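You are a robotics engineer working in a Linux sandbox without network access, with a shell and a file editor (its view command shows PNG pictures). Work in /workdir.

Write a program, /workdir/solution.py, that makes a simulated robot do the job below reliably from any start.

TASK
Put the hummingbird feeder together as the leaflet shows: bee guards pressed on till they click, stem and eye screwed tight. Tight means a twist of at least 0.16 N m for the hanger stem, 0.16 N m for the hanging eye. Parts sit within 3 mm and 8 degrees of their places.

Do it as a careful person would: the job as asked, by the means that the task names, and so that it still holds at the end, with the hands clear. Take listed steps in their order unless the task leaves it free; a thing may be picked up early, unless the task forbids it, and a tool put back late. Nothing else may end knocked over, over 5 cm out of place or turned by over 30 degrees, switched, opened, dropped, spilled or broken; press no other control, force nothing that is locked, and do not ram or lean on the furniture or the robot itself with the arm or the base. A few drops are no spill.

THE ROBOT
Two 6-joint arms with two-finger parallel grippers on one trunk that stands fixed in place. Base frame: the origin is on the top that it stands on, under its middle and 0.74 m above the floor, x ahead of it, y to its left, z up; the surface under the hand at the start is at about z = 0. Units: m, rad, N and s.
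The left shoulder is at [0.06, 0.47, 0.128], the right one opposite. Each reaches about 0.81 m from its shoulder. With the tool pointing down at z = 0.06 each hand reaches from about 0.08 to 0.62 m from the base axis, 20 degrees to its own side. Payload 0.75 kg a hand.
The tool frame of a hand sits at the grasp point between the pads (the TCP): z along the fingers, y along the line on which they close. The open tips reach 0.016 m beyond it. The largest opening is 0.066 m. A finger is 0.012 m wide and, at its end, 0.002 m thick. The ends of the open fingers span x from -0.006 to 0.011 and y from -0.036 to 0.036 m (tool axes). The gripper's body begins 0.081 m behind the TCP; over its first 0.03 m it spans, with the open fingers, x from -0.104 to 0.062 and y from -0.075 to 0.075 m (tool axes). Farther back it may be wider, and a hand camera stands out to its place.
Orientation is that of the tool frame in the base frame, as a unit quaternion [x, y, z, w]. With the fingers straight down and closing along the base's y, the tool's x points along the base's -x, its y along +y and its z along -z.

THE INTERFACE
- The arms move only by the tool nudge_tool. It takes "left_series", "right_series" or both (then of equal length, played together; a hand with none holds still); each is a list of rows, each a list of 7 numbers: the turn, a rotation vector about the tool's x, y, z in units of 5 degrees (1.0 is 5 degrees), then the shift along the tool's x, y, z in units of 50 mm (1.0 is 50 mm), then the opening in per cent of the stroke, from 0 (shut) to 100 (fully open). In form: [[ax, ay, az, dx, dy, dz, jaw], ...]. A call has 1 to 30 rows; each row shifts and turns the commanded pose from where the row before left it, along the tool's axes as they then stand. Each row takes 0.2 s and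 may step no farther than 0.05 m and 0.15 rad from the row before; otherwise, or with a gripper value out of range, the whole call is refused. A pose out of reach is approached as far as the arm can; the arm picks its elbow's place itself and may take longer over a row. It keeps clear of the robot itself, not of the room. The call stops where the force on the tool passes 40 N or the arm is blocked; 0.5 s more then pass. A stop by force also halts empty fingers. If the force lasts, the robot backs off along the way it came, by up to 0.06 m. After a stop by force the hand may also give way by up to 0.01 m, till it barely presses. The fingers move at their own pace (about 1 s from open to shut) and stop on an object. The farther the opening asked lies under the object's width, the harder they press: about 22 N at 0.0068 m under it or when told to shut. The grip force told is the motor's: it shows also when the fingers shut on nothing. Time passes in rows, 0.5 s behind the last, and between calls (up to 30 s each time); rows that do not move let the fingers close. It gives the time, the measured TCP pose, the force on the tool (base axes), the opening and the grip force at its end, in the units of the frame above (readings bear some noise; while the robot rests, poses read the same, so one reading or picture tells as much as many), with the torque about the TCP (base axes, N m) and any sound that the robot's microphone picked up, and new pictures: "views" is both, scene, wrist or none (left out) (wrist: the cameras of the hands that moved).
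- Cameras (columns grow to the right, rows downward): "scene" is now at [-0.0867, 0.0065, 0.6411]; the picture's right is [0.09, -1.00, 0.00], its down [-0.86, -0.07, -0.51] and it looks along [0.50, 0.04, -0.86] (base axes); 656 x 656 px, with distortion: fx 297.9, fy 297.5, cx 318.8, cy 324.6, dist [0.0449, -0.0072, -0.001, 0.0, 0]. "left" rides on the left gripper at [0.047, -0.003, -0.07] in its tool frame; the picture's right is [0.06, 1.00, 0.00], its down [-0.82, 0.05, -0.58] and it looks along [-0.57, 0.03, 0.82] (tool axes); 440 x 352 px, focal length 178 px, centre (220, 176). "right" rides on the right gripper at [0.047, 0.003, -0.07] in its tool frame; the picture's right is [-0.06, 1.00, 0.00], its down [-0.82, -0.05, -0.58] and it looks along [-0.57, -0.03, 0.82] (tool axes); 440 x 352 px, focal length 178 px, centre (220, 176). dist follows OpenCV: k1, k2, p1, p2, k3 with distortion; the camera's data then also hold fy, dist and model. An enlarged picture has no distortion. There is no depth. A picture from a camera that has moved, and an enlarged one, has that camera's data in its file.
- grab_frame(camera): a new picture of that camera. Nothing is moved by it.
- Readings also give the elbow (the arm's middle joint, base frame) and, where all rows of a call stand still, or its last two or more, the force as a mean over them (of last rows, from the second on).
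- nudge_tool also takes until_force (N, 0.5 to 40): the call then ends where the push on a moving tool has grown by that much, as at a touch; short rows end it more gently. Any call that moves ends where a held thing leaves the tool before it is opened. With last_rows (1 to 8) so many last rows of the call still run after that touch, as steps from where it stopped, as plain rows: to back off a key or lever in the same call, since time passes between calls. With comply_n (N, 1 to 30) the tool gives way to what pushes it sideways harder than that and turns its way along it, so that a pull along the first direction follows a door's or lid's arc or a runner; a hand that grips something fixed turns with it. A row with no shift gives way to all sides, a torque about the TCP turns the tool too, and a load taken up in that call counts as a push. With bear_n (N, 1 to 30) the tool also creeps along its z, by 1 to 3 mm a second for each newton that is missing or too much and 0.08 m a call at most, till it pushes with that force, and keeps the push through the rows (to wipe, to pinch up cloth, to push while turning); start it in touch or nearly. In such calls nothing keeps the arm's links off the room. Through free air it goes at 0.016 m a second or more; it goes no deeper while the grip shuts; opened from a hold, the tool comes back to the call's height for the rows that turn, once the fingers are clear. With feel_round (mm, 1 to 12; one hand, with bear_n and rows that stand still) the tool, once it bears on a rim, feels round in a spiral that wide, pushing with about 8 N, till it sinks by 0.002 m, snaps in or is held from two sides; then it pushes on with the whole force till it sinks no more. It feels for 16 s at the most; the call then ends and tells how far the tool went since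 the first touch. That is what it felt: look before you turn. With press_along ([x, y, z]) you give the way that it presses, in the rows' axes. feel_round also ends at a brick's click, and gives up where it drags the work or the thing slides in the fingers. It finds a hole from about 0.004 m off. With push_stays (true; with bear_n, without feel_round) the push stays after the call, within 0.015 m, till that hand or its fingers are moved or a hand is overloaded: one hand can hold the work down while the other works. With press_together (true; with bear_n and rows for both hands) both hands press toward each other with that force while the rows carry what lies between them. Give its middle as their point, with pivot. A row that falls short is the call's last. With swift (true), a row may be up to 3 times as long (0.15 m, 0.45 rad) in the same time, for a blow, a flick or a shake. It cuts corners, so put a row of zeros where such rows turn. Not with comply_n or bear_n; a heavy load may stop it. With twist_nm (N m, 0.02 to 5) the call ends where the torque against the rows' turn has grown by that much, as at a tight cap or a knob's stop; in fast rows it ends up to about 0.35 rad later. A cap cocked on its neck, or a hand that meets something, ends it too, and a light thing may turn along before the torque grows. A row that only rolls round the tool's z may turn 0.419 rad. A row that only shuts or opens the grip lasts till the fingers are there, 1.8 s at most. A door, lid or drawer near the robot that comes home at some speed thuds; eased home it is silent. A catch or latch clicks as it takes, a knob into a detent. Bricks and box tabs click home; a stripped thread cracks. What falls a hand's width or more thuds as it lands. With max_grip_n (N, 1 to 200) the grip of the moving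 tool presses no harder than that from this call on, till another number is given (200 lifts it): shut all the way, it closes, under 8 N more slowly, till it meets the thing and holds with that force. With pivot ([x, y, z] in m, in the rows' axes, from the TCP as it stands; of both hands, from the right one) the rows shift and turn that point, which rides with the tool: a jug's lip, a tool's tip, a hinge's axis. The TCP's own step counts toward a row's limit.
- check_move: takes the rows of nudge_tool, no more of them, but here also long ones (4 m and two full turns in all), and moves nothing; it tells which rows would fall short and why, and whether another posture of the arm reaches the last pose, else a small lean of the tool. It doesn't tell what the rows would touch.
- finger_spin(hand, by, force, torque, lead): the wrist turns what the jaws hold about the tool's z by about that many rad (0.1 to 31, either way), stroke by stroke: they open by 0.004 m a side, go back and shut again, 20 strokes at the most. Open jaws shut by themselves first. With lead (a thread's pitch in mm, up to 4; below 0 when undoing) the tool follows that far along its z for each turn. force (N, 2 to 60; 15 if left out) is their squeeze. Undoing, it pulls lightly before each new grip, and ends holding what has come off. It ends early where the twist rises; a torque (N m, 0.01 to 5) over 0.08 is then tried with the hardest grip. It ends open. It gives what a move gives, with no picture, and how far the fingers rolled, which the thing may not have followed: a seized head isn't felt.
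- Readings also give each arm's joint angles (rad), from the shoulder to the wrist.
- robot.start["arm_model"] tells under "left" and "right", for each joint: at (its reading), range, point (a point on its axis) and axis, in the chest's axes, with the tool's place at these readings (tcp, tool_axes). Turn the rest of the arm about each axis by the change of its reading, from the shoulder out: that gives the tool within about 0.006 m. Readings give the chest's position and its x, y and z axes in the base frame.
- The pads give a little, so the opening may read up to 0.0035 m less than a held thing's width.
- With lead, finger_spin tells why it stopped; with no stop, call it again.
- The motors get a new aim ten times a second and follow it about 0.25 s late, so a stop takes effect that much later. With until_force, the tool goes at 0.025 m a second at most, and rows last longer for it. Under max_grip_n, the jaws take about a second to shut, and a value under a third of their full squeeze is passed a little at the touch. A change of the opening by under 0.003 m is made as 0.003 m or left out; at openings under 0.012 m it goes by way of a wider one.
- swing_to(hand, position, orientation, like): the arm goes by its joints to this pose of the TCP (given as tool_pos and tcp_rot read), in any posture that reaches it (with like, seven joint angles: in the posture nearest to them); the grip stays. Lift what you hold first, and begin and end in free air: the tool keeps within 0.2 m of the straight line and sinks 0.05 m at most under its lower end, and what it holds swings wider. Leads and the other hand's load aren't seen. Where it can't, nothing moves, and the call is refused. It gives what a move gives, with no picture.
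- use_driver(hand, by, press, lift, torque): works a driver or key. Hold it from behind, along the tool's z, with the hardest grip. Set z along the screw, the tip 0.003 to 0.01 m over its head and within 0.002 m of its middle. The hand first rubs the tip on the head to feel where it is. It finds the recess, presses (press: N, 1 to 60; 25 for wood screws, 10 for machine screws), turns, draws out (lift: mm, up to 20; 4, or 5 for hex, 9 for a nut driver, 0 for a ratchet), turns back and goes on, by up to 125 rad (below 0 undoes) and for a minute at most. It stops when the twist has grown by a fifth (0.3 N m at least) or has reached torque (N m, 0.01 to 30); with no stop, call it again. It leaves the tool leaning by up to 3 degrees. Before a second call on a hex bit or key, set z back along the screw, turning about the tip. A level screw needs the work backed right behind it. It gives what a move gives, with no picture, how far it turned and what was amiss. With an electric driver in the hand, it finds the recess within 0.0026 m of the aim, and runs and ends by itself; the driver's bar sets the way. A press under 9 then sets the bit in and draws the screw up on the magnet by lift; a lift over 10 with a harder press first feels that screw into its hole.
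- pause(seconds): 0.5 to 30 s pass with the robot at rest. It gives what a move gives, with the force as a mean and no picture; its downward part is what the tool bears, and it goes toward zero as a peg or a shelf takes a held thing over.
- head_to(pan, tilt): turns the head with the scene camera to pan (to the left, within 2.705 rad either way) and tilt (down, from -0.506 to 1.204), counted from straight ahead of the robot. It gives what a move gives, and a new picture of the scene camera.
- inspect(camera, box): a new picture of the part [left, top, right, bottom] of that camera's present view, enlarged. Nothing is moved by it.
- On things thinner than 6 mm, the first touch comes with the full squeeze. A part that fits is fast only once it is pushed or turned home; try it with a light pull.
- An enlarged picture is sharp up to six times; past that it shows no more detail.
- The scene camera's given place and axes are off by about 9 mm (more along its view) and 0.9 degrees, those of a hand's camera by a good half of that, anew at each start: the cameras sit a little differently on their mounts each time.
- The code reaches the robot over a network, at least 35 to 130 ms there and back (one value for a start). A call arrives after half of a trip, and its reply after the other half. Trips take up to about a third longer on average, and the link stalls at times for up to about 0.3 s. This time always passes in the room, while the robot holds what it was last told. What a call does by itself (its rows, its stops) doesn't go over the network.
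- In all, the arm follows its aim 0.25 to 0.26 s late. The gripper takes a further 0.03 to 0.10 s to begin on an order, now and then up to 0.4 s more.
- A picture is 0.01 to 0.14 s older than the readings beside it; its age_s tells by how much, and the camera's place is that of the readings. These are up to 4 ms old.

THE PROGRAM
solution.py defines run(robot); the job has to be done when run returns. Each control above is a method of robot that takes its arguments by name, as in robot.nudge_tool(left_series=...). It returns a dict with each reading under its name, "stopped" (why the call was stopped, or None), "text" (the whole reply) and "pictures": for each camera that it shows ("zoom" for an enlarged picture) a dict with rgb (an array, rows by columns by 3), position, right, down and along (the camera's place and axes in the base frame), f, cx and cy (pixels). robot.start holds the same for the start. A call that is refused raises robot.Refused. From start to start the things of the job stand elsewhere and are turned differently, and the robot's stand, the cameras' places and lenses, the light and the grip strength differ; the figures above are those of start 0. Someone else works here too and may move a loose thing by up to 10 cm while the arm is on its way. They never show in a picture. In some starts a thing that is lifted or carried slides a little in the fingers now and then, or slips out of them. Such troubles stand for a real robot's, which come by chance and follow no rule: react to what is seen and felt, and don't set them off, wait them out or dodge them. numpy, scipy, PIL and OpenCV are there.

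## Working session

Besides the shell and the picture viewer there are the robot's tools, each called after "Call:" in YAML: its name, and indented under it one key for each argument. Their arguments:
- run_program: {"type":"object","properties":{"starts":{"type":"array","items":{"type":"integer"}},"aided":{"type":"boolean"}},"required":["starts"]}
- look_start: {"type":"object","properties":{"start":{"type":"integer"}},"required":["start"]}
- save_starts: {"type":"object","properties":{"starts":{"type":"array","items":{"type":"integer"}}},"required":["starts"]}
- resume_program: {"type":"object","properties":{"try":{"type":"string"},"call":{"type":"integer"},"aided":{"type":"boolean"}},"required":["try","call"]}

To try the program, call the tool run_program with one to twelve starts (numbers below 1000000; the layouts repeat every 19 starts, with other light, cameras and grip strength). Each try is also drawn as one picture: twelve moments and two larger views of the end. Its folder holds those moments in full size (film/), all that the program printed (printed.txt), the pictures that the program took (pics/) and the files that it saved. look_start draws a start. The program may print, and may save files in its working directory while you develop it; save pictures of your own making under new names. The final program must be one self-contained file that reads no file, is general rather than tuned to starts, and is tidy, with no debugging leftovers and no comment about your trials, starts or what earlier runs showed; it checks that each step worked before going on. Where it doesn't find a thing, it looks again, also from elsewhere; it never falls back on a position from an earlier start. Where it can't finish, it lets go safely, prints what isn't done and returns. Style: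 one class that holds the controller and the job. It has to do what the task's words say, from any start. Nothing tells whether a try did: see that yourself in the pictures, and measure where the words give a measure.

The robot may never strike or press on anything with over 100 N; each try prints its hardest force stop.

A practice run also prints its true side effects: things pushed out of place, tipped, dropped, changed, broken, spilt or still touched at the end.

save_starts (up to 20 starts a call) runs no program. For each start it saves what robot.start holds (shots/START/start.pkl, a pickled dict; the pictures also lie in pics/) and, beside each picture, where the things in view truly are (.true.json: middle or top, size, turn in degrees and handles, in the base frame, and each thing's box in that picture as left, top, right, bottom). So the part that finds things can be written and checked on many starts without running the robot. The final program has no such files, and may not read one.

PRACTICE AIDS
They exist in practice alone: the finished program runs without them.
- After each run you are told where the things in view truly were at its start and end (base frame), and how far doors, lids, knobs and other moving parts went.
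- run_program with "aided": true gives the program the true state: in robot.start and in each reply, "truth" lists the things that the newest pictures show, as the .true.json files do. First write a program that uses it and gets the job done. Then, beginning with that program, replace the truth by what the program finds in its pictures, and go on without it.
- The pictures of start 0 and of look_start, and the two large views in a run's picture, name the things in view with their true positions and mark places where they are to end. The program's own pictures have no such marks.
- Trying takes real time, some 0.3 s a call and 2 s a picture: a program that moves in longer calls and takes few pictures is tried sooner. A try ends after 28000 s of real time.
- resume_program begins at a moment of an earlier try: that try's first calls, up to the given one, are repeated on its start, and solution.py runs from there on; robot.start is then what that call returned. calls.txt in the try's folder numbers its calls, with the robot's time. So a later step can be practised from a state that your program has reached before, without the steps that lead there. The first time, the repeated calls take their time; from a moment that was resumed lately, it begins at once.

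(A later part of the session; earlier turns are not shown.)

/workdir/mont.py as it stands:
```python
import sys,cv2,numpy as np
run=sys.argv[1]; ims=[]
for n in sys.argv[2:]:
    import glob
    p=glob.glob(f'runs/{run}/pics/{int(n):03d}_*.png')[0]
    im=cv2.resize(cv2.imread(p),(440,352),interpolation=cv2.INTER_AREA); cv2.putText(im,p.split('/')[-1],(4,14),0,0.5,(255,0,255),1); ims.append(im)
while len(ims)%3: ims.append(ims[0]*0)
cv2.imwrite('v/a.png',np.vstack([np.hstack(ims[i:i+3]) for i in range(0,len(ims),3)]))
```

Call:
run_program:
  starts: [212,213,214,215,216,217,218,219,220,221,222,223]

```text
start 212: the program ran to its end; ended at 964 s after 664 calls; force stops 0; side effects: none; picture: runs/040_start212/film.png
truly, at the start (base frame, m): feeder dish middle [0.332, 0.174, 0.032], turned 123.0 degrees; feeder cover middle [0.447, 0.443, 0.014], turned -89.0 degrees; feeder flower middle [0.368, -0.161, 0.008], turned -20.0 degrees; feeder flower middle [0.469, -0.318, 0.008], turned 38.0 degrees; feeder flower middle [0.061, -0.246, 0.008], turned 102.0 degrees; feeder flower middle [0.208, -0.28, 0.008], turned -76.0 degrees; feeder flower middle [0.264, -0.06, 0.008], turned 2.0 degrees; ant moat middle [0.454, -0.01, 0.012], turned -33.0 degrees; bee guard middle [0.216, -0.031, 0.008], turned -165.0 degrees; bee guard middle [0.41, -0.249, 0.008], turned -168.0 degrees; bee guard middle [0.262, 0.018, 0.008], turned -74.0 degrees; bee guard middle [0.288, -0.354, 0.008], turned -94.0 degrees; bee guard middle [0.046, -0.121, 0.008], turned 98.0 degrees; hanger stem middle [0.55, 0.254, 0.01], turned -55.0 degrees; hanging eye middle [0.238, -0.21, 0.008], turned 59.0 degrees; hummingbird feeder leaflet middle [0.623, -0.234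, 0.133], turned -85.0 degrees
truly, at the end (base frame, m): feeder cover middle [0.226, 0.002, 0.044], turned 78.0 degrees; feeder flower middle [0.188, 0.045, 0.041], turned -67.0 degrees; feeder flower middle [0.232, -0.056, 0.041], turned 5.0 degrees; feeder flower middle [0.255, 0.052, 0.041], turned 149.0 degrees; feeder flower middle [0.173, -0.021, 0.041], turned -67.0 degrees; feeder flower middle [0.282, -0.01, 0.041], turned 7.0 degrees; ant moat middle [0.226, 0.003, 0.118], turned -71.0 degrees; bee guard middle [0.255, 0.052, 0.057], turned 121.0 degrees; bee guard middle [0.187, 0.045, 0.057], turned -95.0 degrees; bee guard middle [0.283, -0.01, 0.057], turned -105.0 degrees; bee guard middle [0.173, -0.021, 0.057], turned -102.0 degrees; bee guard middle [0.232, -0.056, 0.057], turned -153.0 degrees; hanger stem middle [0.226, 0.002, 0.096], turned 125.0 degrees; hanging eye middle [0.226, 0.002, 0.155], turned -162.0 degrees; hummingbird feeder leaflet middle [0.623, -0.234, 0.133], turned -85.0 degrees
Setback: the flower doesn't get down to the table
Setback: the guard isn't as it was seen
The feeder is put together.

start 213: the program ran to its end; ended at 801 s after 532 calls; force stops 0; side effects: none; picture: runs/040_start213/film.png
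truly, at the start (base frame, m): feeder dish middle [0.342, 0.068, 0.032], turned -96.0 degrees; feeder cover middle [0.335, 0.406, 0.014], turned 160.0 degrees; feeder flower middle [0.192, 0.23, 0.008], turned 14.0 degrees; feeder flower middle [0.197, -0.169, 0.008], turned 5.0 degrees; feeder flower middle [0.053, 0.077, 0.008], turned -123.0 degrees; feeder flower middle [0.132, -0.256, 0.008], turned -159.0 degrees; feeder flower middle [0.37, -0.168, 0.008], turned 30.0 degrees; ant moat middle [0.166, 0.072, 0.012], turned -178.0 degrees; bee guard middle [0.516, 0.115, 0.008], turned -131.0 degrees; bee guard middle [0.307, -0.153, 0.008], turned -50.0 degrees; bee guard middle [0.239, -0.101, 0.008], turned -51.0 degrees; bee guard middle [0.287, -0.088, 0.008], turned 31.0 degrees; bee guard middle [0.368, -0.087, 0.008], turned 130.0 degrees; hanger stem middle [0.568, 0.226, 0.01], turned 150.0 degrees; hanging eye middle [0.122, -0.16, 0.008], turned 43.0 degrees; hummingbird feeder leaflet middle [0.538, -0.256, 0.133], turned -94.0 degrees
truly, at the end (base frame, m): feeder cover middle [0.214, 0.002, 0.044], turned 32.0 degrees; feeder flower middle [0.244, -0.047, 0.041], turned 178.0 degrees; feeder flower middle [0.218, 0.06, 0.041], turned 176.0 degrees; feeder flower middle [0.177, -0.042, 0.041], turned -40.0 degrees; feeder flower middle [0.271, 0.016, 0.041], turned -39.0 degrees; feeder flower middle [0.16, 0.024, 0.041], turned -113.0 degrees; ant moat middle [0.214, 0.003, 0.118], turned 37.0 degrees; bee guard middle [0.245, -0.047, 0.057], turned 141.0 degrees; bee guard middle [0.16, 0.024, 0.057], turned -123.0 degrees; bee guard middle [0.27, 0.016, 0.057], turned 81.0 degrees; bee guard middle [0.218, 0.06, 0.057], turned -47.0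 degrees; bee guard middle [0.177, -0.042, 0.057], turned 57.0 degrees; hanger stem middle [0.214, 0.003, 0.096], turned 77.0 degrees; hanging eye middle [0.214, 0.003, 0.155], turned -109.0 degrees; hummingbird feeder leaflet middle [0.538, -0.256, 0.133], turned -94.0 degrees
The feeder is put together.

start 214: the program ran to its end; ended at 922 s after 609 calls; force stops 0; side effects: none; picture: runs/040_start214/film.png
truly, at the start (base frame, m): feeder dish middle [0.388, 0.108, 0.032], turned 8.0 degrees; feeder cover middle [0.291, 0.463, 0.014], turned -64.0 degrees; feeder flower middle [0.209, -0.265, 0.008], turned 14.0 degrees; feeder flower middle [0.399, -0.173, 0.008], turned 119.0 degrees; feeder flower middle [0.069, -0.063, 0.008], turned 180.0 degrees; feeder flower middle [0.145, -0.227, 0.008], turned 83.0 degrees; feeder flower middle [0.147, 0.026, 0.008], turned -66.0 degrees; ant moat middle [0.338, 0.25, 0.012], turned -32.0 degrees; bee guard middle [0.086, -0.13, 0.008], turned 31.0 degrees; bee guard middle [0.319, -0.091, 0.008], turned -22.0 degrees; bee guard middle [0.269, 0.037, 0.008], turned -166.0 degrees; bee guard middle [0.239, 0.084, 0.008], turned 106.0 degrees; bee guard middle [0.322, -0.161, 0.008], turned -150.0 degrees; hanger stem middle [0.489, 0.343, 0.01], turned 68.0 degrees; hanging eye middle [0.289, -0.037, 0.008], turned -110.0 degrees; hummingbird feeder leaflet middle [0.616, -0.116, 0.133], turned -92.0 degrees
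truly, at the end (base frame, m): feeder dish middle [0.261, -0.011, 0.032], turned -39.0 degrees; feeder cover middle [0.261, -0.01, 0.044], turned 156.0 degrees; feeder flower middle [0.274, -0.067, 0.041], turned 85.0 degrees; feeder flower middle [0.212, -0.04, 0.041], turned 12.0 degrees; feeder flower middle [0.319, -0.016, 0.041], turned 158.0 degrees; feeder flower middle [0.218, 0.028, 0.041], turned -59.0 degrees; feeder flower middle [0.284, 0.042, 0.041], turned -130.0 degrees; ant moat middle [0.26, -0.012, 0.118], turned -24.0 degrees; bee guard middle [0.319, -0.016, 0.057], turned -176.0 degrees; bee guard middle [0.218, 0.028, 0.057], turned -107.0 degrees; bee guard middle [0.274, -0.067, 0.057], turned -81.0 degrees; bee guard middle [0.285, 0.043, 0.057], turned -21.0 degrees; bee guard middle [0.211, -0.04, 0.057], turned 105.0 degrees; hanger stem middle [0.261, -0.011, 0.096], turned -169.0 degrees; hanging eye middle [0.261, -0.011, 0.155], turned -170.0 degrees
Setback: the flower isn't as it was seen
Setback: the stem has slipped out of the fingers
The feeder is put together.

start 215: the program ran to its end; ended at 787 s after 535 calls; force stops 0; side effects: none; picture: runs/040_start215/film.png
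truly, at the start (base frame, m): feeder dish middle [0.415, 0.118, 0.032], turned 0.0 degrees; feeder cover middle [0.326, 0.448, 0.014], turned 8.0 degrees; feeder flower middle [0.226, -0.082, 0.008], turned -110.0 degrees; feeder flower middle [0.108, -0.294, 0.008], turned 61.0 degrees; feeder flower middle [0.225, -0.011, 0.008], turned 16.0 degrees; feeder flower middle [0.355, -0.062, 0.008], turned -150.0 degrees; feeder flower middle [0.193, -0.171, 0.008], turned 9.0 degrees; ant moat middle [0.247, 0.168, 0.012], turned 96.0 degrees; bee guard middle [0.163, -0.251, 0.008], turned 177.0 degrees; bee guard middle [0.297, -0.144, 0.008], turned 163.0 degrees; bee guard middle [0.383, -0.16, 0.008], turned -84.0 degrees; bee guard middle [0.071, 0.156, 0.008], turned -66.0 degrees; bee guard middle [0.386, -0.334, 0.008], turned 71.0 degrees; hanger stem middle [0.149, 0.259, 0.01], turned 160.0 degrees; hanging eye middle [0.293, 0.264, 0.008], turned -86.0 degrees; hummingbird feeder leaflet middle [0.653, -0.191, 0.133], turned -88.0 degrees
truly, at the end (base frame, m): feeder cover middle [0.262, 0.008, 0.044], turned -64.0 degrees; feeder flower middle [0.29, 0.059, 0.041], turned 81.0 degrees; feeder flower middle [0.27, -0.049, 0.041], turned 8.0 degrees; feeder flower middle [0.222, 0.049, 0.041], turned 7.0 degrees; feeder flower middle [0.21, -0.017, 0.041], turned 7.0 degrees; feeder flower middle [0.319, -0.002, 0.041], turned 152.0 degrees; ant moat middle [0.263, 0.008, 0.118], turned 106.0 degrees; bee guard middle [0.289, 0.059, 0.057], turned -18.0 degrees; bee guard middle [0.209, -0.017, 0.057], turned 111.0 degrees; bee guard middle [0.222, 0.05, 0.057], turned -117.0 degrees; bee guard middle [0.319, -0.002, 0.057], turned 99.0 degrees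; bee guard middle [0.27, -0.05, 0.057], turned 44.0 degrees; hanger stem middle [0.263, 0.008, 0.096], turned 37.0 degrees; hanging eye middle [0.263, 0.008, 0.155], turned -159.0 degrees
The feeder is put together.

start 216: the program ran to its end; ended at 809 s after 552 calls; force stops 0; side effects: none; picture: runs/040_start216/film.png
truly, at the start (base frame, m): feeder dish middle [0.467, 0.138, 0.032], turned 40.0 degrees; feeder cover middle [0.457, 0.406, 0.014], turned 105.0 degrees; feeder flower middle [0.409, -0.195, 0.008], turned -90.0 degrees; feeder flower middle [0.444, -0.063, 0.008], turned -13.0 degrees; feeder flower middle [0.313, -0.082, 0.008], turned -178.0 degrees; feeder flower middle [0.24, 0.031, 0.008], turned -93.0 degrees; feeder flower middle [0.485, -0.124, 0.008], turned -127.0 degrees; ant moat middle [0.128, 0.136, 0.012], turned 35.0 degrees; bee guard middle [0.341, -0.203, 0.008], turned -171.0 degrees; bee guard middle [0.269, 0.26, 0.008], turned 139.0 degrees; bee guard middle [0.273, -0.204, 0.008], turned -116.0 degrees; bee guard middle [0.315, 0.072, 0.008], turned 26.0 degrees; bee guard middle [0.171, -0.061, 0.008], turned -50.0 degrees; hanger stem middle [0.187, 0.314, 0.01], turned 144.0 degrees; hanging eye middle [0.352, -0.282, 0.008], turned -88.0 degrees; hummingbird feeder leaflet middle [0.68, -0.215, 0.133], turned -99.0 degrees
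truly, at the end (base frame, m): feeder cover middle [0.219, 0.01, 0.044], turned -92.0 degrees; feeder flower middle [0.203, 0.066, 0.041], turned -164.0 degrees; feeder flower middle [0.264, -0.026, 0.041], turned -164.0 degrees; feeder flower middle [0.161, 0.013, 0.041], turned 124.0 degrees; feeder flower middle [0.267, 0.042, 0.041], turned 124.0 degrees; feeder flower middle [0.198, -0.044, 0.041], turned -165.0 degrees; ant moat middle [0.22, 0.01, 0.118], turned 61.0 degrees; bee guard middle [0.203, 0.066, 0.057], turned 49.0 degrees; bee guard middle [0.198, -0.044, 0.057], turned -107.0 degrees; bee guard middle [0.161, 0.013, 0.057], turned -165.0 degrees; bee guard middle [0.264, -0.026, 0.057], turned -135.0 degrees; bee guard middle [0.267, 0.042, 0.057], turned 100.0 degrees; hanger stem middle [0.219, 0.01, 0.096], turned -3.0 degrees; hanging eye middle [0.219, 0.01, 0.155], turned 176.0 degrees
The feeder is put together.

start 217: the program ran to its end; ended at 794 s after 518 calls; force stops 0; side effects: none; picture: runs/040_start217/film.png
truly, at the start (base frame, m): feeder dish middle [0.532, 0.357, 0.032], turned -104.0 degrees; feeder cover middle [0.268, 0.331, 0.014], turned -168.0 degrees; feeder flower middle [0.342, -0.107, 0.008], turned 161.0 degrees; feeder flower middle [0.413, -0.009, 0.008], turned 3.0 degrees; feeder flower middle [0.259, -0.154, 0.008], turned -176.0 degrees; feeder flower middle [0.126, -0.249, 0.008], turned -124.0 degrees; feeder flower middle [0.45, -0.175, 0.008], turned 111.0 degrees; ant moat middle [0.255, -0.007, 0.012], turned 41.0 degrees; bee guard middle [0.316, -0.293, 0.008], turned 41.0 degrees; bee guard middle [0.243, -0.364, 0.008], turned -23.0 degrees; bee guard middle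 [0.467, -0.349, 0.008], turned 149.0 degrees; bee guard middle [0.43, -0.077, 0.008], turned 144.0 degrees; bee guard middle [0.317, -0.207, 0.008], turned 157.0 degrees; hanger stem middle [0.487, 0.013, 0.01], turned -80.0 degrees; hanging eye middle [0.537, 0.225, 0.008], turned 87.0 degrees; hummingbird feeder leaflet middle [0.66, -0.283, 0.133], turned -97.0 degrees
truly, at the end (base frame, m): feeder cover middle [0.249, -0.003, 0.044], turned 69.0 degrees; feeder flower middle [0.245, -0.061, 0.041], turned 140.0 degrees; feeder flower middle [0.303, -0.024, 0.041], turned -5.0 degrees; feeder flower middle [0.217, 0.046, 0.041], turned 70.0 degrees; feeder flower middle [0.285, 0.042, 0.041], turned 70.0 degrees; feeder flower middle [0.193, -0.017, 0.041], turned 70.0 degrees; ant moat middle [0.248, -0.004, 0.118], turned 63.0 degrees; bee guard middle [0.217, 0.046, 0.057], turned -33.0 degrees; bee guard middle [0.303, -0.024, 0.057], turned 135.0 degrees; bee guard middle [0.285, 0.042, 0.057], turned 166.0 degrees; bee guard middle [0.192, -0.018, 0.057], turned -130.0 degrees; bee guard middle [0.245, -0.061, 0.057], turned -168.0 degrees; hanger stem middle [0.248, -0.003, 0.096], turned 125.0 degrees; hanging eye middle [0.248, -0.003, 0.155], turned 125.0 degrees; hummingbird feeder leaflet middle [0.66, -0.283, 0.133], turned -97.0 degrees
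The feeder is put together.

start 218: the program ran to its end; ended at 798 s after 521 calls; force stops 0; side effects: none; picture: runs/040_start218/film.png
truly, at the start (base frame, m): feeder dish middle [0.332, 0.014, 0.032], turned 173.0 degrees; feeder cover middle [0.332, 0.386, 0.014], turned 31.0 degrees; feeder flower middle [0.253, -0.243, 0.008], turned -150.0 degrees; feeder flower middle [0.302, -0.352, 0.008], turned -41.0 degrees; feeder flower middle [0.157, -0.205, 0.008], turned -2.0 degrees; feeder flower middle [0.389, -0.167, 0.008], turned -85.0 degrees; feeder flower middle [0.161, 0.017, 0.008], turned -38.0 degrees; ant moat middle [0.142, -0.116, 0.012], turned -175.0 degrees; bee guard middle [0.447, 0.13, 0.008], turned 136.0 degrees; bee guard middle [0.299, -0.171, 0.008], turned -126.0 degrees; bee guard middle [0.206, -0.153, 0.008], turned -148.0 degrees; bee guard middle [0.456, -0.109, 0.008], turned -88.0 degrees; bee guard middle [0.316, -0.295, 0.008], turned 133.0 degrees; hanger stem middle [0.16, 0.147, 0.01], turned 76.0 degrees; hanging eye middle [0.308, 0.165, 0.008], turned 150.0 degrees; hummingbird feeder leaflet middle [0.637, -0.178, 0.133], turned -94.0 degrees
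truly, at the end (base frame, m): feeder cover middle [0.229, 0.007, 0.044], turned 170.0 degrees; feeder flower middle [0.239, 0.065, 0.041], turned 27.0 degrees; feeder flower middle [0.178, 0.034, 0.041], turned -118.0 degrees; feeder flower middle [0.287, 0.015, 0.041], turned 169.0 degrees; feeder flower middle [0.188, -0.033, 0.041], turned -120.0 degrees; feeder flower middle [0.255, -0.045, 0.041], turned 23.0 degrees; ant moat middle [0.229, 0.008, 0.118], turned -138.0 degrees; bee guard middle [0.255, -0.045, 0.057], turned 25.0 degrees; bee guard middle [0.178, 0.035, 0.057], turned 130.0 degrees; bee guard middle [0.239, 0.065, 0.057], turned 67.0 degrees; bee guard middle [0.187, -0.033, 0.057], turned 149.0 degrees; bee guard middle [0.286, 0.016, 0.057], turned -64.0 degrees; hanger stem middle [0.229, 0.007, 0.096], turned -10.0 degrees; hanging eye middle [0.229, 0.007, 0.155], turned 16.0 degrees
Setback: the flower isn't as it was seen
The feeder is put together.

start 219: the program ran to its end; ended at 825 s after 550 calls; force stops 0; side effects: none; picture: runs/040_start219/film.png
truly, at the start (base frame, m): feeder dish middle [0.232, 0.085, 0.032], turned 83.0 degrees; feeder cover middle [0.366, 0.328, 0.014], turned -4.0 degrees; feeder flower middle [0.319, -0.137, 0.008], turned -25.0 degrees; feeder flower middle [0.218, -0.351, 0.008], turned 50.0 degrees; feeder flower middle [0.085, -0.225, 0.008], turned 177.0 degrees; feeder flower middle [0.155, 0.21, 0.008], turned -2.0 degrees; feeder flower middle [0.295, -0.35, 0.008], turned 91.0 degrees; ant moat middle [0.091, -0.134, 0.012], turned -50.0 degrees; bee guard middle [0.284, -0.078, 0.008], turned -136.0 degrees; bee guard middle [0.29, -0.245, 0.008],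 turned -106.0 degrees; bee guard middle [0.441, 0.071, 0.008], turned -159.0 degrees; bee guard middle [0.166, -0.214, 0.008], turned -27.0 degrees; bee guard middle [0.253, -0.235, 0.008], turned -137.0 degrees; hanger stem middle [0.409, -0.036, 0.01], turned -19.0 degrees; hanging eye middle [0.187, -0.091, 0.008], turned 170.0 degrees; hummingbird feeder leaflet middle [0.559, -0.297, 0.133], turned -91.0 degrees
truly, at the end (base frame, m): feeder cover middle [0.227, -0.007, 0.044], turned -62.0 degrees; feeder flower middle [0.237, -0.064, 0.041], turned -61.0 degrees; feeder flower middle [0.185, 0.033, 0.041], turned -61.0 degrees; feeder flower middle [0.285, -0.015, 0.041], turned -62.0 degrees; feeder flower middle [0.252, 0.045, 0.041], turned -62.0 degrees; feeder flower middle [0.176, -0.034, 0.041], turned 81.0 degrees; ant moat middle [0.227, -0.006, 0.118], turned -65.0 degrees; bee guard middle [0.176, -0.034, 0.057], turned -124.0 degrees; bee guard middle [0.185, 0.033, 0.057], turned 163.0 degrees; bee guard middle [0.284, -0.015, 0.057], turned -45.0 degrees; bee guard middle [0.252, 0.045, 0.057], turned 140.0 degrees; bee guard middle [0.237, -0.064, 0.057], turned -86.0 degrees; hanger stem middle [0.226, -0.007, 0.096], turned -49.0 degrees; hanging eye middle [0.226, -0.007, 0.155], turned -3.0 degrees; hummingbird feeder leaflet middle [0.559, -0.297, 0.133], turned -91.0 degrees
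The feeder is put together.

start 220: the program ran to its end; ended at 863 s after 560 calls; force stops 0; side effects: none; picture: runs/040_start220/film.png
truly, at the start (base frame, m): feeder dish middle [0.33, -0.1, 0.032], turned -90.0 degrees; feeder cover middle [0.143, 0.242, 0.014], turned -51.0 degrees; feeder flower middle [0.177, -0.163, 0.008], turned 6.0 degrees; feeder flower middle [0.37, -0.404, 0.008], turned -59.0 degrees; feeder flower middle [0.411, -0.264, 0.008], turned -29.0 degrees; feeder flower middle [0.441, -0.046, 0.008], turned 1.0 degrees; feeder flower middle [0.188, 0.044, 0.008], turned 40.0 degrees; ant moat middle [0.24, -0.232, 0.012], turned -26.0 degrees; bee guard middle [0.343, -0.225, 0.008], turned 130.0 degrees; bee guard middle [0.204, -0.404, 0.008], turned -85.0 degrees; bee guard middle [0.159, -0.309, 0.008], turned -132.0 degrees; bee guard middle [0.387, -0.211, 0.008], turned 170.0 degrees; bee guard middle [0.219, -0.079, 0.008], turned -153.0 degrees; hanger stem middle [0.518, 0.039, 0.01], turned -1.0 degrees; hanging eye middle [0.518, -0.118, 0.008], turned 136.0 degrees; hummingbird feeder leaflet middle [0.622, -0.46, 0.133], turned -97.0 degrees
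truly, at the end (base frame, m): feeder cover middle [0.222, -0.006, 0.044], turned 166.0 degrees; feeder flower middle [0.173, 0.024, 0.041], turned -123.0 degrees; feeder flower middle [0.235, 0.05, 0.041], turned 166.0 degrees; feeder flower middle [0.244, -0.06, 0.041], turned 24.0 degrees; feeder flower middle [0.178, -0.044, 0.041], turned 167.0 degrees; feeder flower middle [0.28, -0.001, 0.041], turned 167.0 degrees; ant moat middle [0.222, -0.006, 0.118], turned -133.0 degrees; bee guard middle [0.236, 0.05, 0.057], turned -6.0 degrees; bee guard middle [0.244, -0.06, 0.057], turned 8.0 degrees; bee guard middle [0.173, 0.025, 0.057], turned 131.0 degrees; bee guard middle [0.28, -0.002, 0.057], turned 7.0 degrees; bee guard middle [0.177, -0.043, 0.057], turned -55.0 degrees; hanger stem middle [0.221, -0.005, 0.096], turned 74.0 degrees; hanging eye middle [0.221, -0.005, 0.155], turned 130.0 degrees; hummingbird feeder leaflet middle [0.622, -0.46, 0.133], turned -97.0 degrees
The feeder is put together.

start 221: the program ran to its end; ended at 913 s after 603 calls; force stops 0; side effects: none; picture: runs/040_start221/film.png
truly, at the start (base frame, m): feeder dish middle [0.372, 0.002, 0.032], turned -87.0 degrees; feeder cover middle [0.392, 0.373, 0.014], turned 134.0 degrees; feeder flower middle [0.186, -0.172, 0.008], turned 58.0 degrees; feeder flower middle [0.343, -0.305, 0.008], turned -41.0 degrees; feeder flower middle [0.167, -0.347, 0.008], turned 135.0 degrees; feeder flower middle [0.554, 0.107, 0.008], turned 37.0 degrees; feeder flower middle [0.416, -0.405, 0.008], turned 171.0 degrees; ant moat middle [0.362, 0.176, 0.012], turned 17.0 degrees; bee guard middle [0.342, -0.484, 0.008], turned 166.0 degrees; bee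 guard middle [0.262, -0.12, 0.008], turned 22.0 degrees; bee guard middle [0.295, 0.126, 0.008], turned -169.0 degrees; bee guard middle [0.363, -0.216, 0.008], turned -50.0 degrees; bee guard middle [0.418, -0.33, 0.008], turned 18.0 degrees; hanger stem middle [0.406, -0.135, 0.01], turned 35.0 degrees; hanging eye middle [0.449, -0.248, 0.008], turned -120.0 degrees; hummingbird feeder leaflet middle [0.651, -0.261, 0.133], turned -96.0 degrees
truly, at the end (base frame, m): feeder cover middle [0.232, 0.004, 0.044], turned -58.0 degrees; feeder flower middle [0.188, 0.042, 0.041], turned -58.0 degrees; feeder flower middle [0.183, -0.026, 0.041], turned -58.0 degrees; feeder flower middle [0.254, 0.057, 0.041], turned 14.0 degrees; feeder flower middle [0.29, 0.0, 0.041], turned 83.0 degrees; feeder flower middle [0.246, -0.052, 0.041], turned -130.0 degrees; ant moat middle [0.231, 0.002, 0.118], turned 13.0 degrees; bee guard middle [0.183, -0.027, 0.057], turned -173.0 degrees; bee guard middle [0.246, -0.052, 0.057], turned 82.0 degrees; bee guard middle [0.254, 0.058, 0.057], turned 154.0 degrees; bee guard middle [0.188, 0.041, 0.057], turned -151.0 degrees; hanger stem middle [0.231, 0.004, 0.096], turned -52.0 degrees; hanging eye middle [0.231, 0.003, 0.155], turned 171.0 degrees; hummingbird feeder leaflet middle [0.651, -0.261, 0.133], turned -96.0 degrees
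Setback: the flower isn't as it was seen
Setback: this arm can't bring the guard to its place
Setback: the eye has slipped out of the fingers
The feeder is put together.

start 222: the program ran to its end; ended at 831 s after 559 calls; force stops 0; side effects: none; picture: runs/040_start222/film.png
truly, at the start (base frame, m): feeder dish middle [0.35, 0.053, 0.032], turned -151.0 degrees; feeder cover middle [0.281, 0.466, 0.014], turned 62.0 degrees; feeder flower middle [0.493, -0.275, 0.008], turned 168.0 degrees; feeder flower middle [0.177, -0.054, 0.008], turned -175.0 degrees; feeder flower middle [0.42, -0.119, 0.008], turned -12.0 degrees; feeder flower middle [0.537, 0.217, 0.008], turned -157.0 degrees; feeder flower middle [0.231, -0.111, 0.008], turned -109.0 degrees; ant moat middle [0.184, 0.116, 0.012], turned -92.0 degrees; bee guard middle [0.241, -0.193, 0.008], turned -155.0 degrees; bee guard middle [0.21, 0.02, 0.008], turned 17.0 degrees; bee guard middle [0.138, -0.111, 0.008], turned 179.0 degrees; bee guard middle [0.525, 0.002, 0.008], turned -42.0 degrees; bee guard middle [0.429, -0.176, 0.008], turned -3.0 degrees; hanger stem middle [0.585, 0.076, 0.01], turned -100.0 degrees; hanging eye middle [0.326, 0.223, 0.008], turned -160.0 degrees; hummingbird feeder leaflet middle [0.659, -0.186, 0.133], turned -91.0 degrees
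truly, at the end (base frame, m): feeder cover middle [0.245, 0.005, 0.044], turned -158.0 degrees; feeder flower middle [0.294, -0.026, 0.041], turned -158.0 degrees; feeder flower middle [0.223, 0.058, 0.041], turned 129.0 degrees; feeder flower middle [0.231, -0.051, 0.041], turned -85.0 degrees; feeder flower middle [0.289, 0.042, 0.041], turned -86.0 degrees; feeder flower middle [0.188, 0.0, 0.041], turned 130.0 degrees; ant moat middle [0.245, 0.005, 0.118], turned 158.0 degrees; bee guard middle [0.223, 0.059, 0.057], turned 90.0 degrees; bee guard middle [0.187, 0.001, 0.057], turned -14.0 degrees; bee guard middle [0.294, -0.026, 0.057], turned 46.0 degrees; bee guard middle [0.231, -0.052, 0.057], turned -176.0 degrees; bee guard middle [0.289, 0.042, 0.057], turned -27.0 degrees; hanger stem middle [0.246, 0.005, 0.096], turned 95.0 degrees; hanging eye middle [0.246, 0.005, 0.155], turned 5.0 degrees
The feeder is put together.

start 223: the program ran to its end; ended at 823 s after 575 calls; force stops 0; side effects: none; picture: runs/040_start223/film.png
truly, at the start (base frame, m): feeder dish middle [0.311, 0.086, 0.032], turned -90.0 degrees; feeder cover middle [0.292, 0.44, 0.014], turned -149.0 degrees; feeder flower middle [0.381, -0.131, 0.008], turned 9.0 degrees; feeder flower middle [0.26, -0.085, 0.008], turned -118.0 degrees; feeder flower middle [0.014, -0.118, 0.008], turned -87.0 degrees; feeder flower middle [0.193, 0.173, 0.008], turned 83.0 degrees; feeder flower middle [0.375, -0.218, 0.008], turned -93.0 degrees; ant moat middle [0.158, 0.082, 0.012], turned -20.0 degrees; bee guard middle [0.503, -0.099, 0.008], turned -128.0 degrees; bee guard middle [0.147, -0.099, 0.008], turned 28.0 degrees; bee guard middle [0.21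, -0.169, 0.008], turned 148.0 degrees; bee guard middle [0.405, -0.064, 0.008], turned 8.0 degrees; bee guard middle [0.254, -0.267, 0.008], turned -144.0 degrees; hanger stem middle [0.122, 0.239, 0.01], turned 143.0 degrees; hanging eye middle [0.436, 0.027, 0.008], turned -62.0 degrees; hummingbird feeder leaflet middle [0.645, -0.169, 0.133], turned -89.0 degrees
truly, at the end (base frame, m): feeder cover middle [0.235, -0.012, 0.044], turned 28.0 degrees; feeder flower middle [0.195, -0.053, 0.041], turned 28.0 degrees; feeder flower middle [0.292, -0.002, 0.041], turned -116.0 degrees; feeder flower middle [0.262, -0.062, 0.041], turned -117.0 degrees; feeder flower middle [0.243, 0.045, 0.041], turned 99.0 degrees; feeder flower middle [0.183, 0.014, 0.041], turned -115.0 degrees; ant moat middle [0.234, -0.013, 0.118], turned -14.0 degrees; bee guard middle [0.243, 0.046, 0.057], turned -7.0 degrees; bee guard middle [0.292, -0.002, 0.057], turned -161.0 degrees; bee guard middle [0.195, -0.053, 0.057], turned 62.0 degrees; bee guard middle [0.262, -0.063, 0.057], turned -74.0 degrees; bee guard middle [0.183, 0.014, 0.057], turned 133.0 degrees; hanger stem middle [0.235, -0.013, 0.096], turned 91.0 degrees; hanging eye middle [0.235, -0.013, 0.155], turned 165.0 degrees
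The feeder is put together.
```

```bash
cd /workdir && ls runs/040_start221/pics/*.png | sed 's/.*\///' | tail -16 | tr '\n' ' '; L=$(ls runs/040_start221/pics/*.png | sed 's/.*\///; s/_.*//' | tail -12 | tr '\n' ' '); python3 mont.py 040_start221 $L
```

```text
590_zoom.png 592_zoom.png 599_zoom.png 601_zoom.png 608_zoom.png 610_zoom.png 618_zoom.png 620_zoom.png 628_zoom.png 636_zoom.png 637_zoom.png 645_zoom.png 648_zoom.png 652_scene.png 653_zoom.png 654_zoom.png 
```

View /workdir/v/a.png

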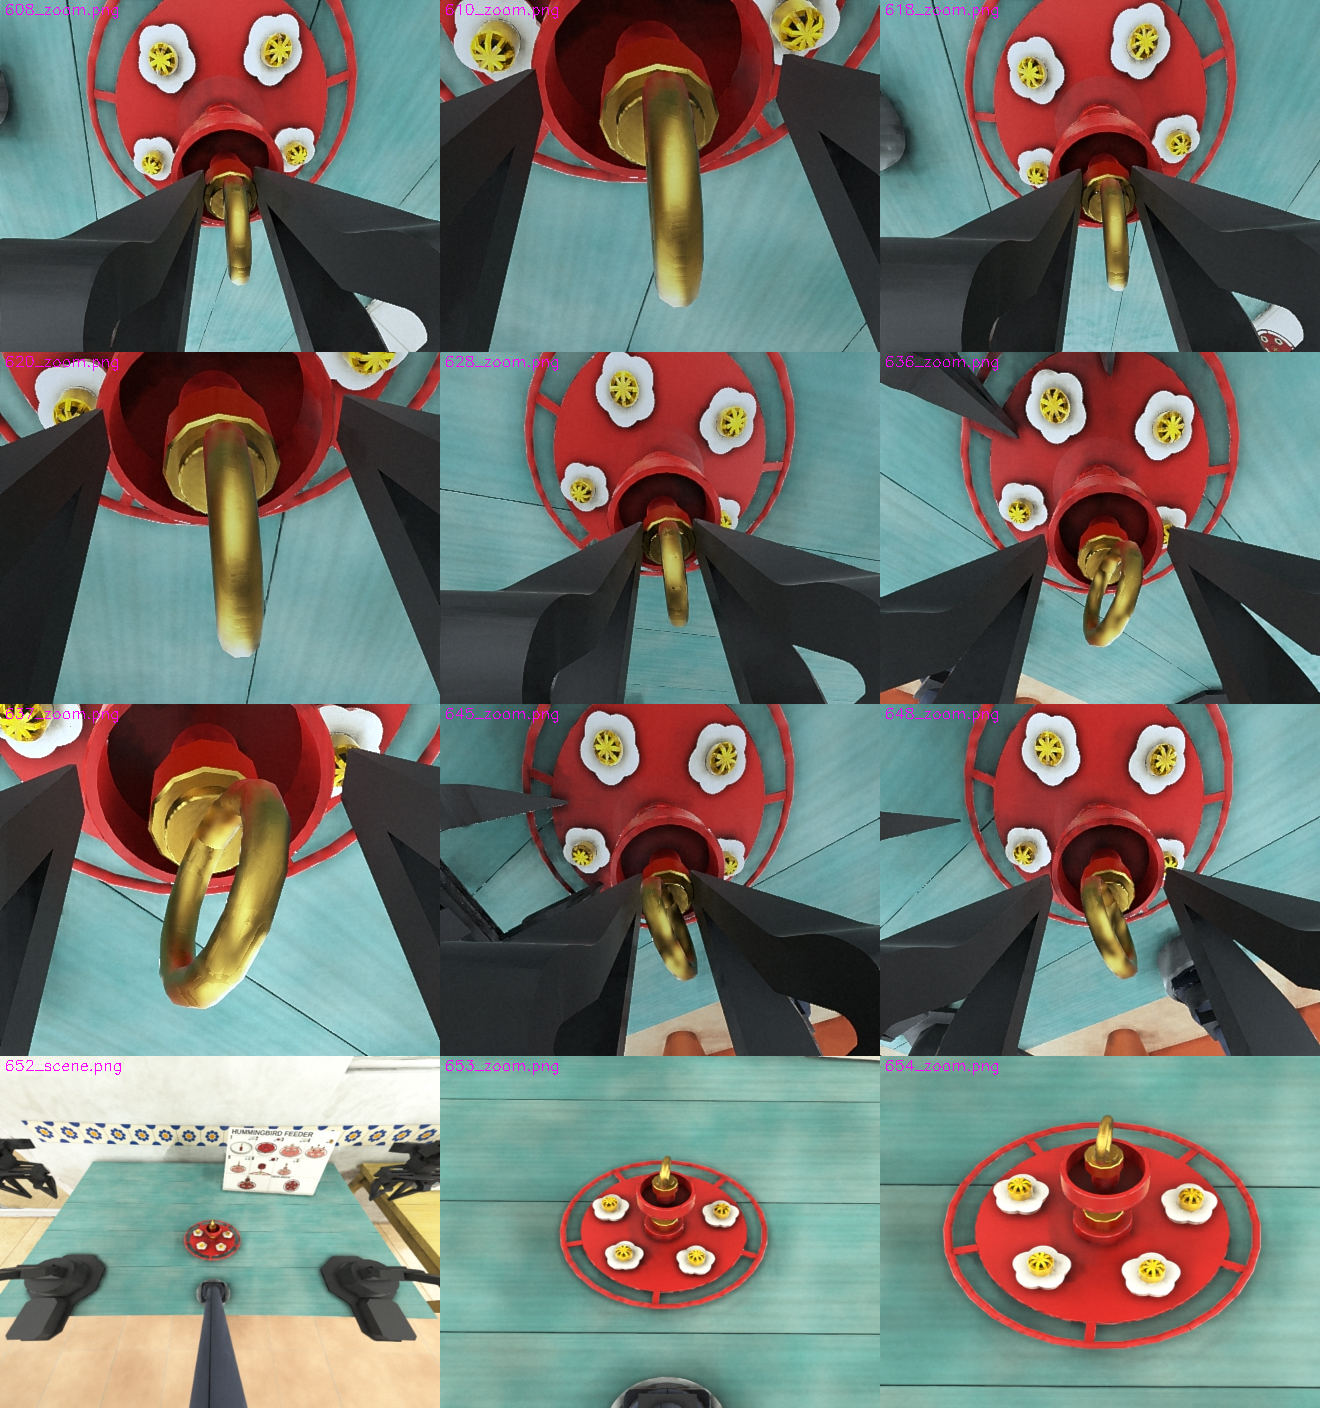

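```bash
cd /workdir && grep -n head_to runs/040_start212/calls.txt; sed -n 1,110p runs/040_start212/calls.txt | awk '{printf "%s:%s:%s ", $1,$2,substr($4,1,5)}'; echo; ls runs/040_start212/pics/*.png | sed 's/.*\///' | head -60 | tr '\n' ' '
```

```text
5:5 9.6 s head_to
205:205 310.0 s head_to
268:268 397.5 s head_to
662:662 964.0 s head_to
1:1.0:swing 2:1.8:swing 3:5.5:nudge 4:8.4:nudge 5:9.6:head_ 6:10.0:inspe 7:12.1:inspe 8:12.8:inspe 9:13.1:inspe 10:13.3:inspe 11:14.1:inspe 12:15.4:inspe 13:16.4:inspe 14:16.8:inspe 15:17.1:inspe 16:17.2:inspe 17:17.4:inspe 18:17.8:inspe 19:17.9:inspe 20:18.6:inspe 21:19.2:inspe 22:19.4:inspe 23:23.5:nudge 24:23.6:grab_ 25:28.4:nudge 26:28.5:grab_ 27:33.3:nudge 28:33.4:grab_ 29:40.5:nudge 30:41.5:nudge 31:41.6:grab_ 32:47.3:nudge 33:47.4:grab_ 34:53.4:nudge 35:57.3:nudge 36:57.4:grab_ 37:61.2:nudge 38:61.3:grab_ 39:64.7:nudge 40:64.8:grab_ 41:71.7:nudge 42:72.6:nudge 43:72.7:grab_ 44:76.6:nudge 45:76.7:grab_ 46:79.1:nudge 47:79.2:inspe 48:81.1:nudge 49:82.1:nudge 50:83.1:nudge 51:84.1:nudge 52:84.2:inspe 53:85.8:nudge 54:88.8:nudge 55:88.9:inspe 56:90.5:nudge 57:92.1:nudge 58:93.3:nudge 59:95.1:nudge 60:98.1:nudge 61:98.2:inspe 62:100.0:nudge 63:101.0:nudge 64:102.2:nudge 65:102.3:inspe 66:104.0:nudge 67:108.9:nudge 68:109.0:inspe 69:110.7:nudge 70:112.1:nudge 71:113.3:nudge 72:115.1:nudge 73:118.5:nudge 74:118.7:inspe 75:120.5:nudge 76:121.5:nudge 77:122.7:nudge 78:122.8:inspe 79:124.5:nudge 80:128.0:nudge 81:128.1:inspe 82:129.7:nudge 83:131.1:nudge 84:132.3:nudge 85:134.2:nudge 86:137.1:nudge 87:137.2:inspe 88:139.3:nudge 89:140.3:nudge 90:141.5:nudge 91:141.6:inspe 92:143.2:nudge 93:146.2:nudge 94:146.3:inspe 95:147.9:nudge 96:149.3:nudge 97:150.5:nudge 98:152.4:nudge 99:156.9:nudge 100:157.0:grab_ 101:158.2:nudge 102:158.3:grab_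 103:160.3:nudge 104:161.3:nudge 105:162.5:nudge 106:162.6:grab_ 107:164.2:nudge 108:169.9:nudge 109:170.0:grab_ 110:170.2:inspe 
000_left.png 000_right.png 000_scene.png 006_scene.png 007_zoom.png 008_zoom.png 009_zoom.png 010_zoom.png 011_zoom.png 012_zoom.png 013_zoom.png 015_zoom.png 016_zoom.png 017_zoom.png 018_zoom.png 019_zoom.png 020_zoom.png 021_zoom.png 022_zoom.png 023_zoom.png 024_zoom.png 027_right.png 029_right.png 032_right.png 036_right.png 039_right.png 043_left.png 046_left.png 048_left.png 052_left.png 054_left.png 057_zoom.png 062_zoom.png 066_zoom.png 074_zoom.png 078_zoom.png 082_zoom.png 090_zoom.png 094_zoom.png 098_zoom.png 105_zoom.png 109_zoom.png 113_zoom.png 120_left.png 122_left.png 126_left.png 130_left.png 131_zoom.png 133_zoom.png 141_left.png 143_zoom.png 148_zoom.png 151_zoom.png 152_zoom.png 160_left.png 164_zoom.png 167_zoom.png 170_zoom.png 171_zoom.png 178_right.png 
```

View /workdir/runs/040_start212/film.png

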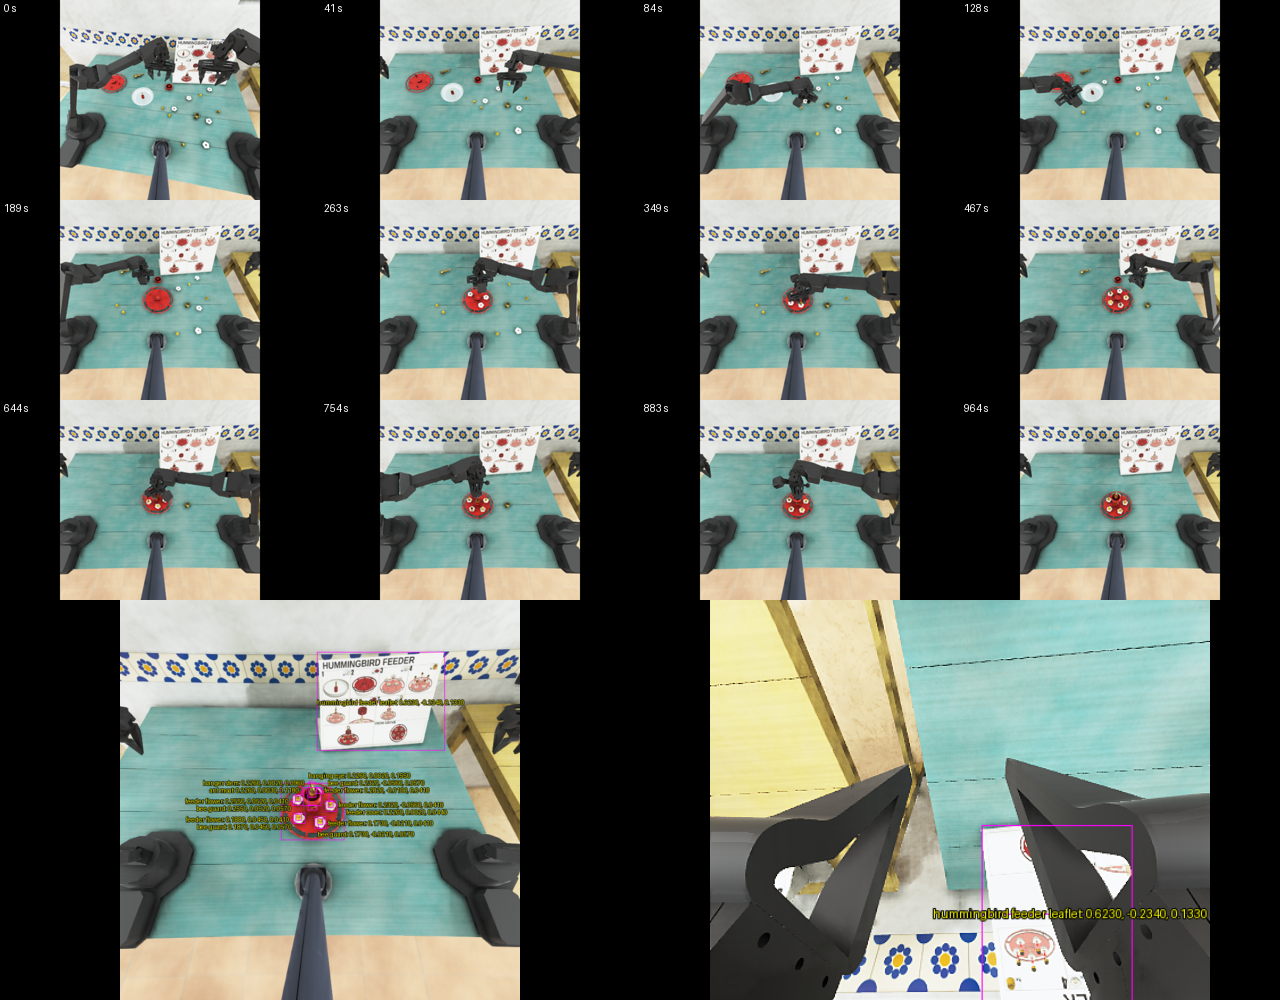

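```bash
cd /workdir && sed -n 180,215p runs/040_start212/calls.txt | awk '{printf "%s:%s:%s ", $1,$2,substr($4,1,5)}'; echo; L=$(ls runs/040_start212/pics/*.png | sed 's/.*\///; s/_.*//' | awk '$1>=212 && $1<=256' | tr '\n' ' '); echo $L; python3 mont.py 040_start212 $L
```

```text
180:265.1:nudge 181:266.6:nudge 182:268.2:nudge 183:269.4:nudge 184:271.0:nudge 185:271.1:grab_ 186:277.6:nudge 187:277.7:inspe 188:279.6:nudge 189:280.8:nudge 190:280.8:inspe 191:282.5:nudge 192:289.3:nudge 193:289.4:inspe 194:291.0:nudge 195:292.4:nudge 196:294.1:nudge 197:295.4:nudge 198:295.5:inspe 199:296.9:nudge 200:298.4:nudge 201:299.6:nudge 202:301.4:nudge 203:303.0:nudge 204:308.9:nudge 205:310.0:head_ 206:310.1:inspe 207:310.4:inspe 208:314.6:nudge 209:314.6:inspe 210:316.5:nudge 211:317.5:nudge 212:318.5:nudge 213:319.7:nudge 214:319.8:inspe 215:321.5:nudge 
214 217 220 223 229 237 238 239 241 246 249 250
```

```bash
cd /workdir && python3 mont.py 040_start212 220 223 229 237 238 241
```

```text
(no output)
```

View /workdir/v/a.png

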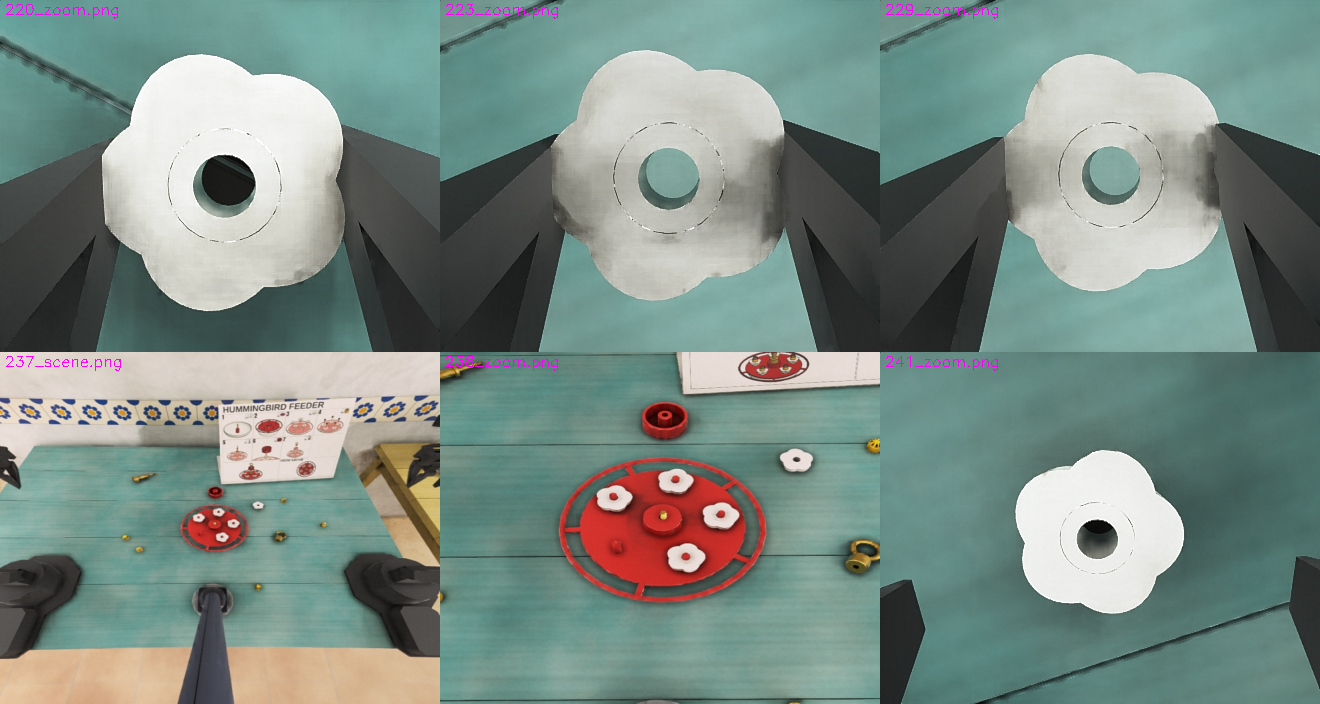

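```bash
cd /workdir && cmp feeder.py solution.py && echo same
```

```text
same
```

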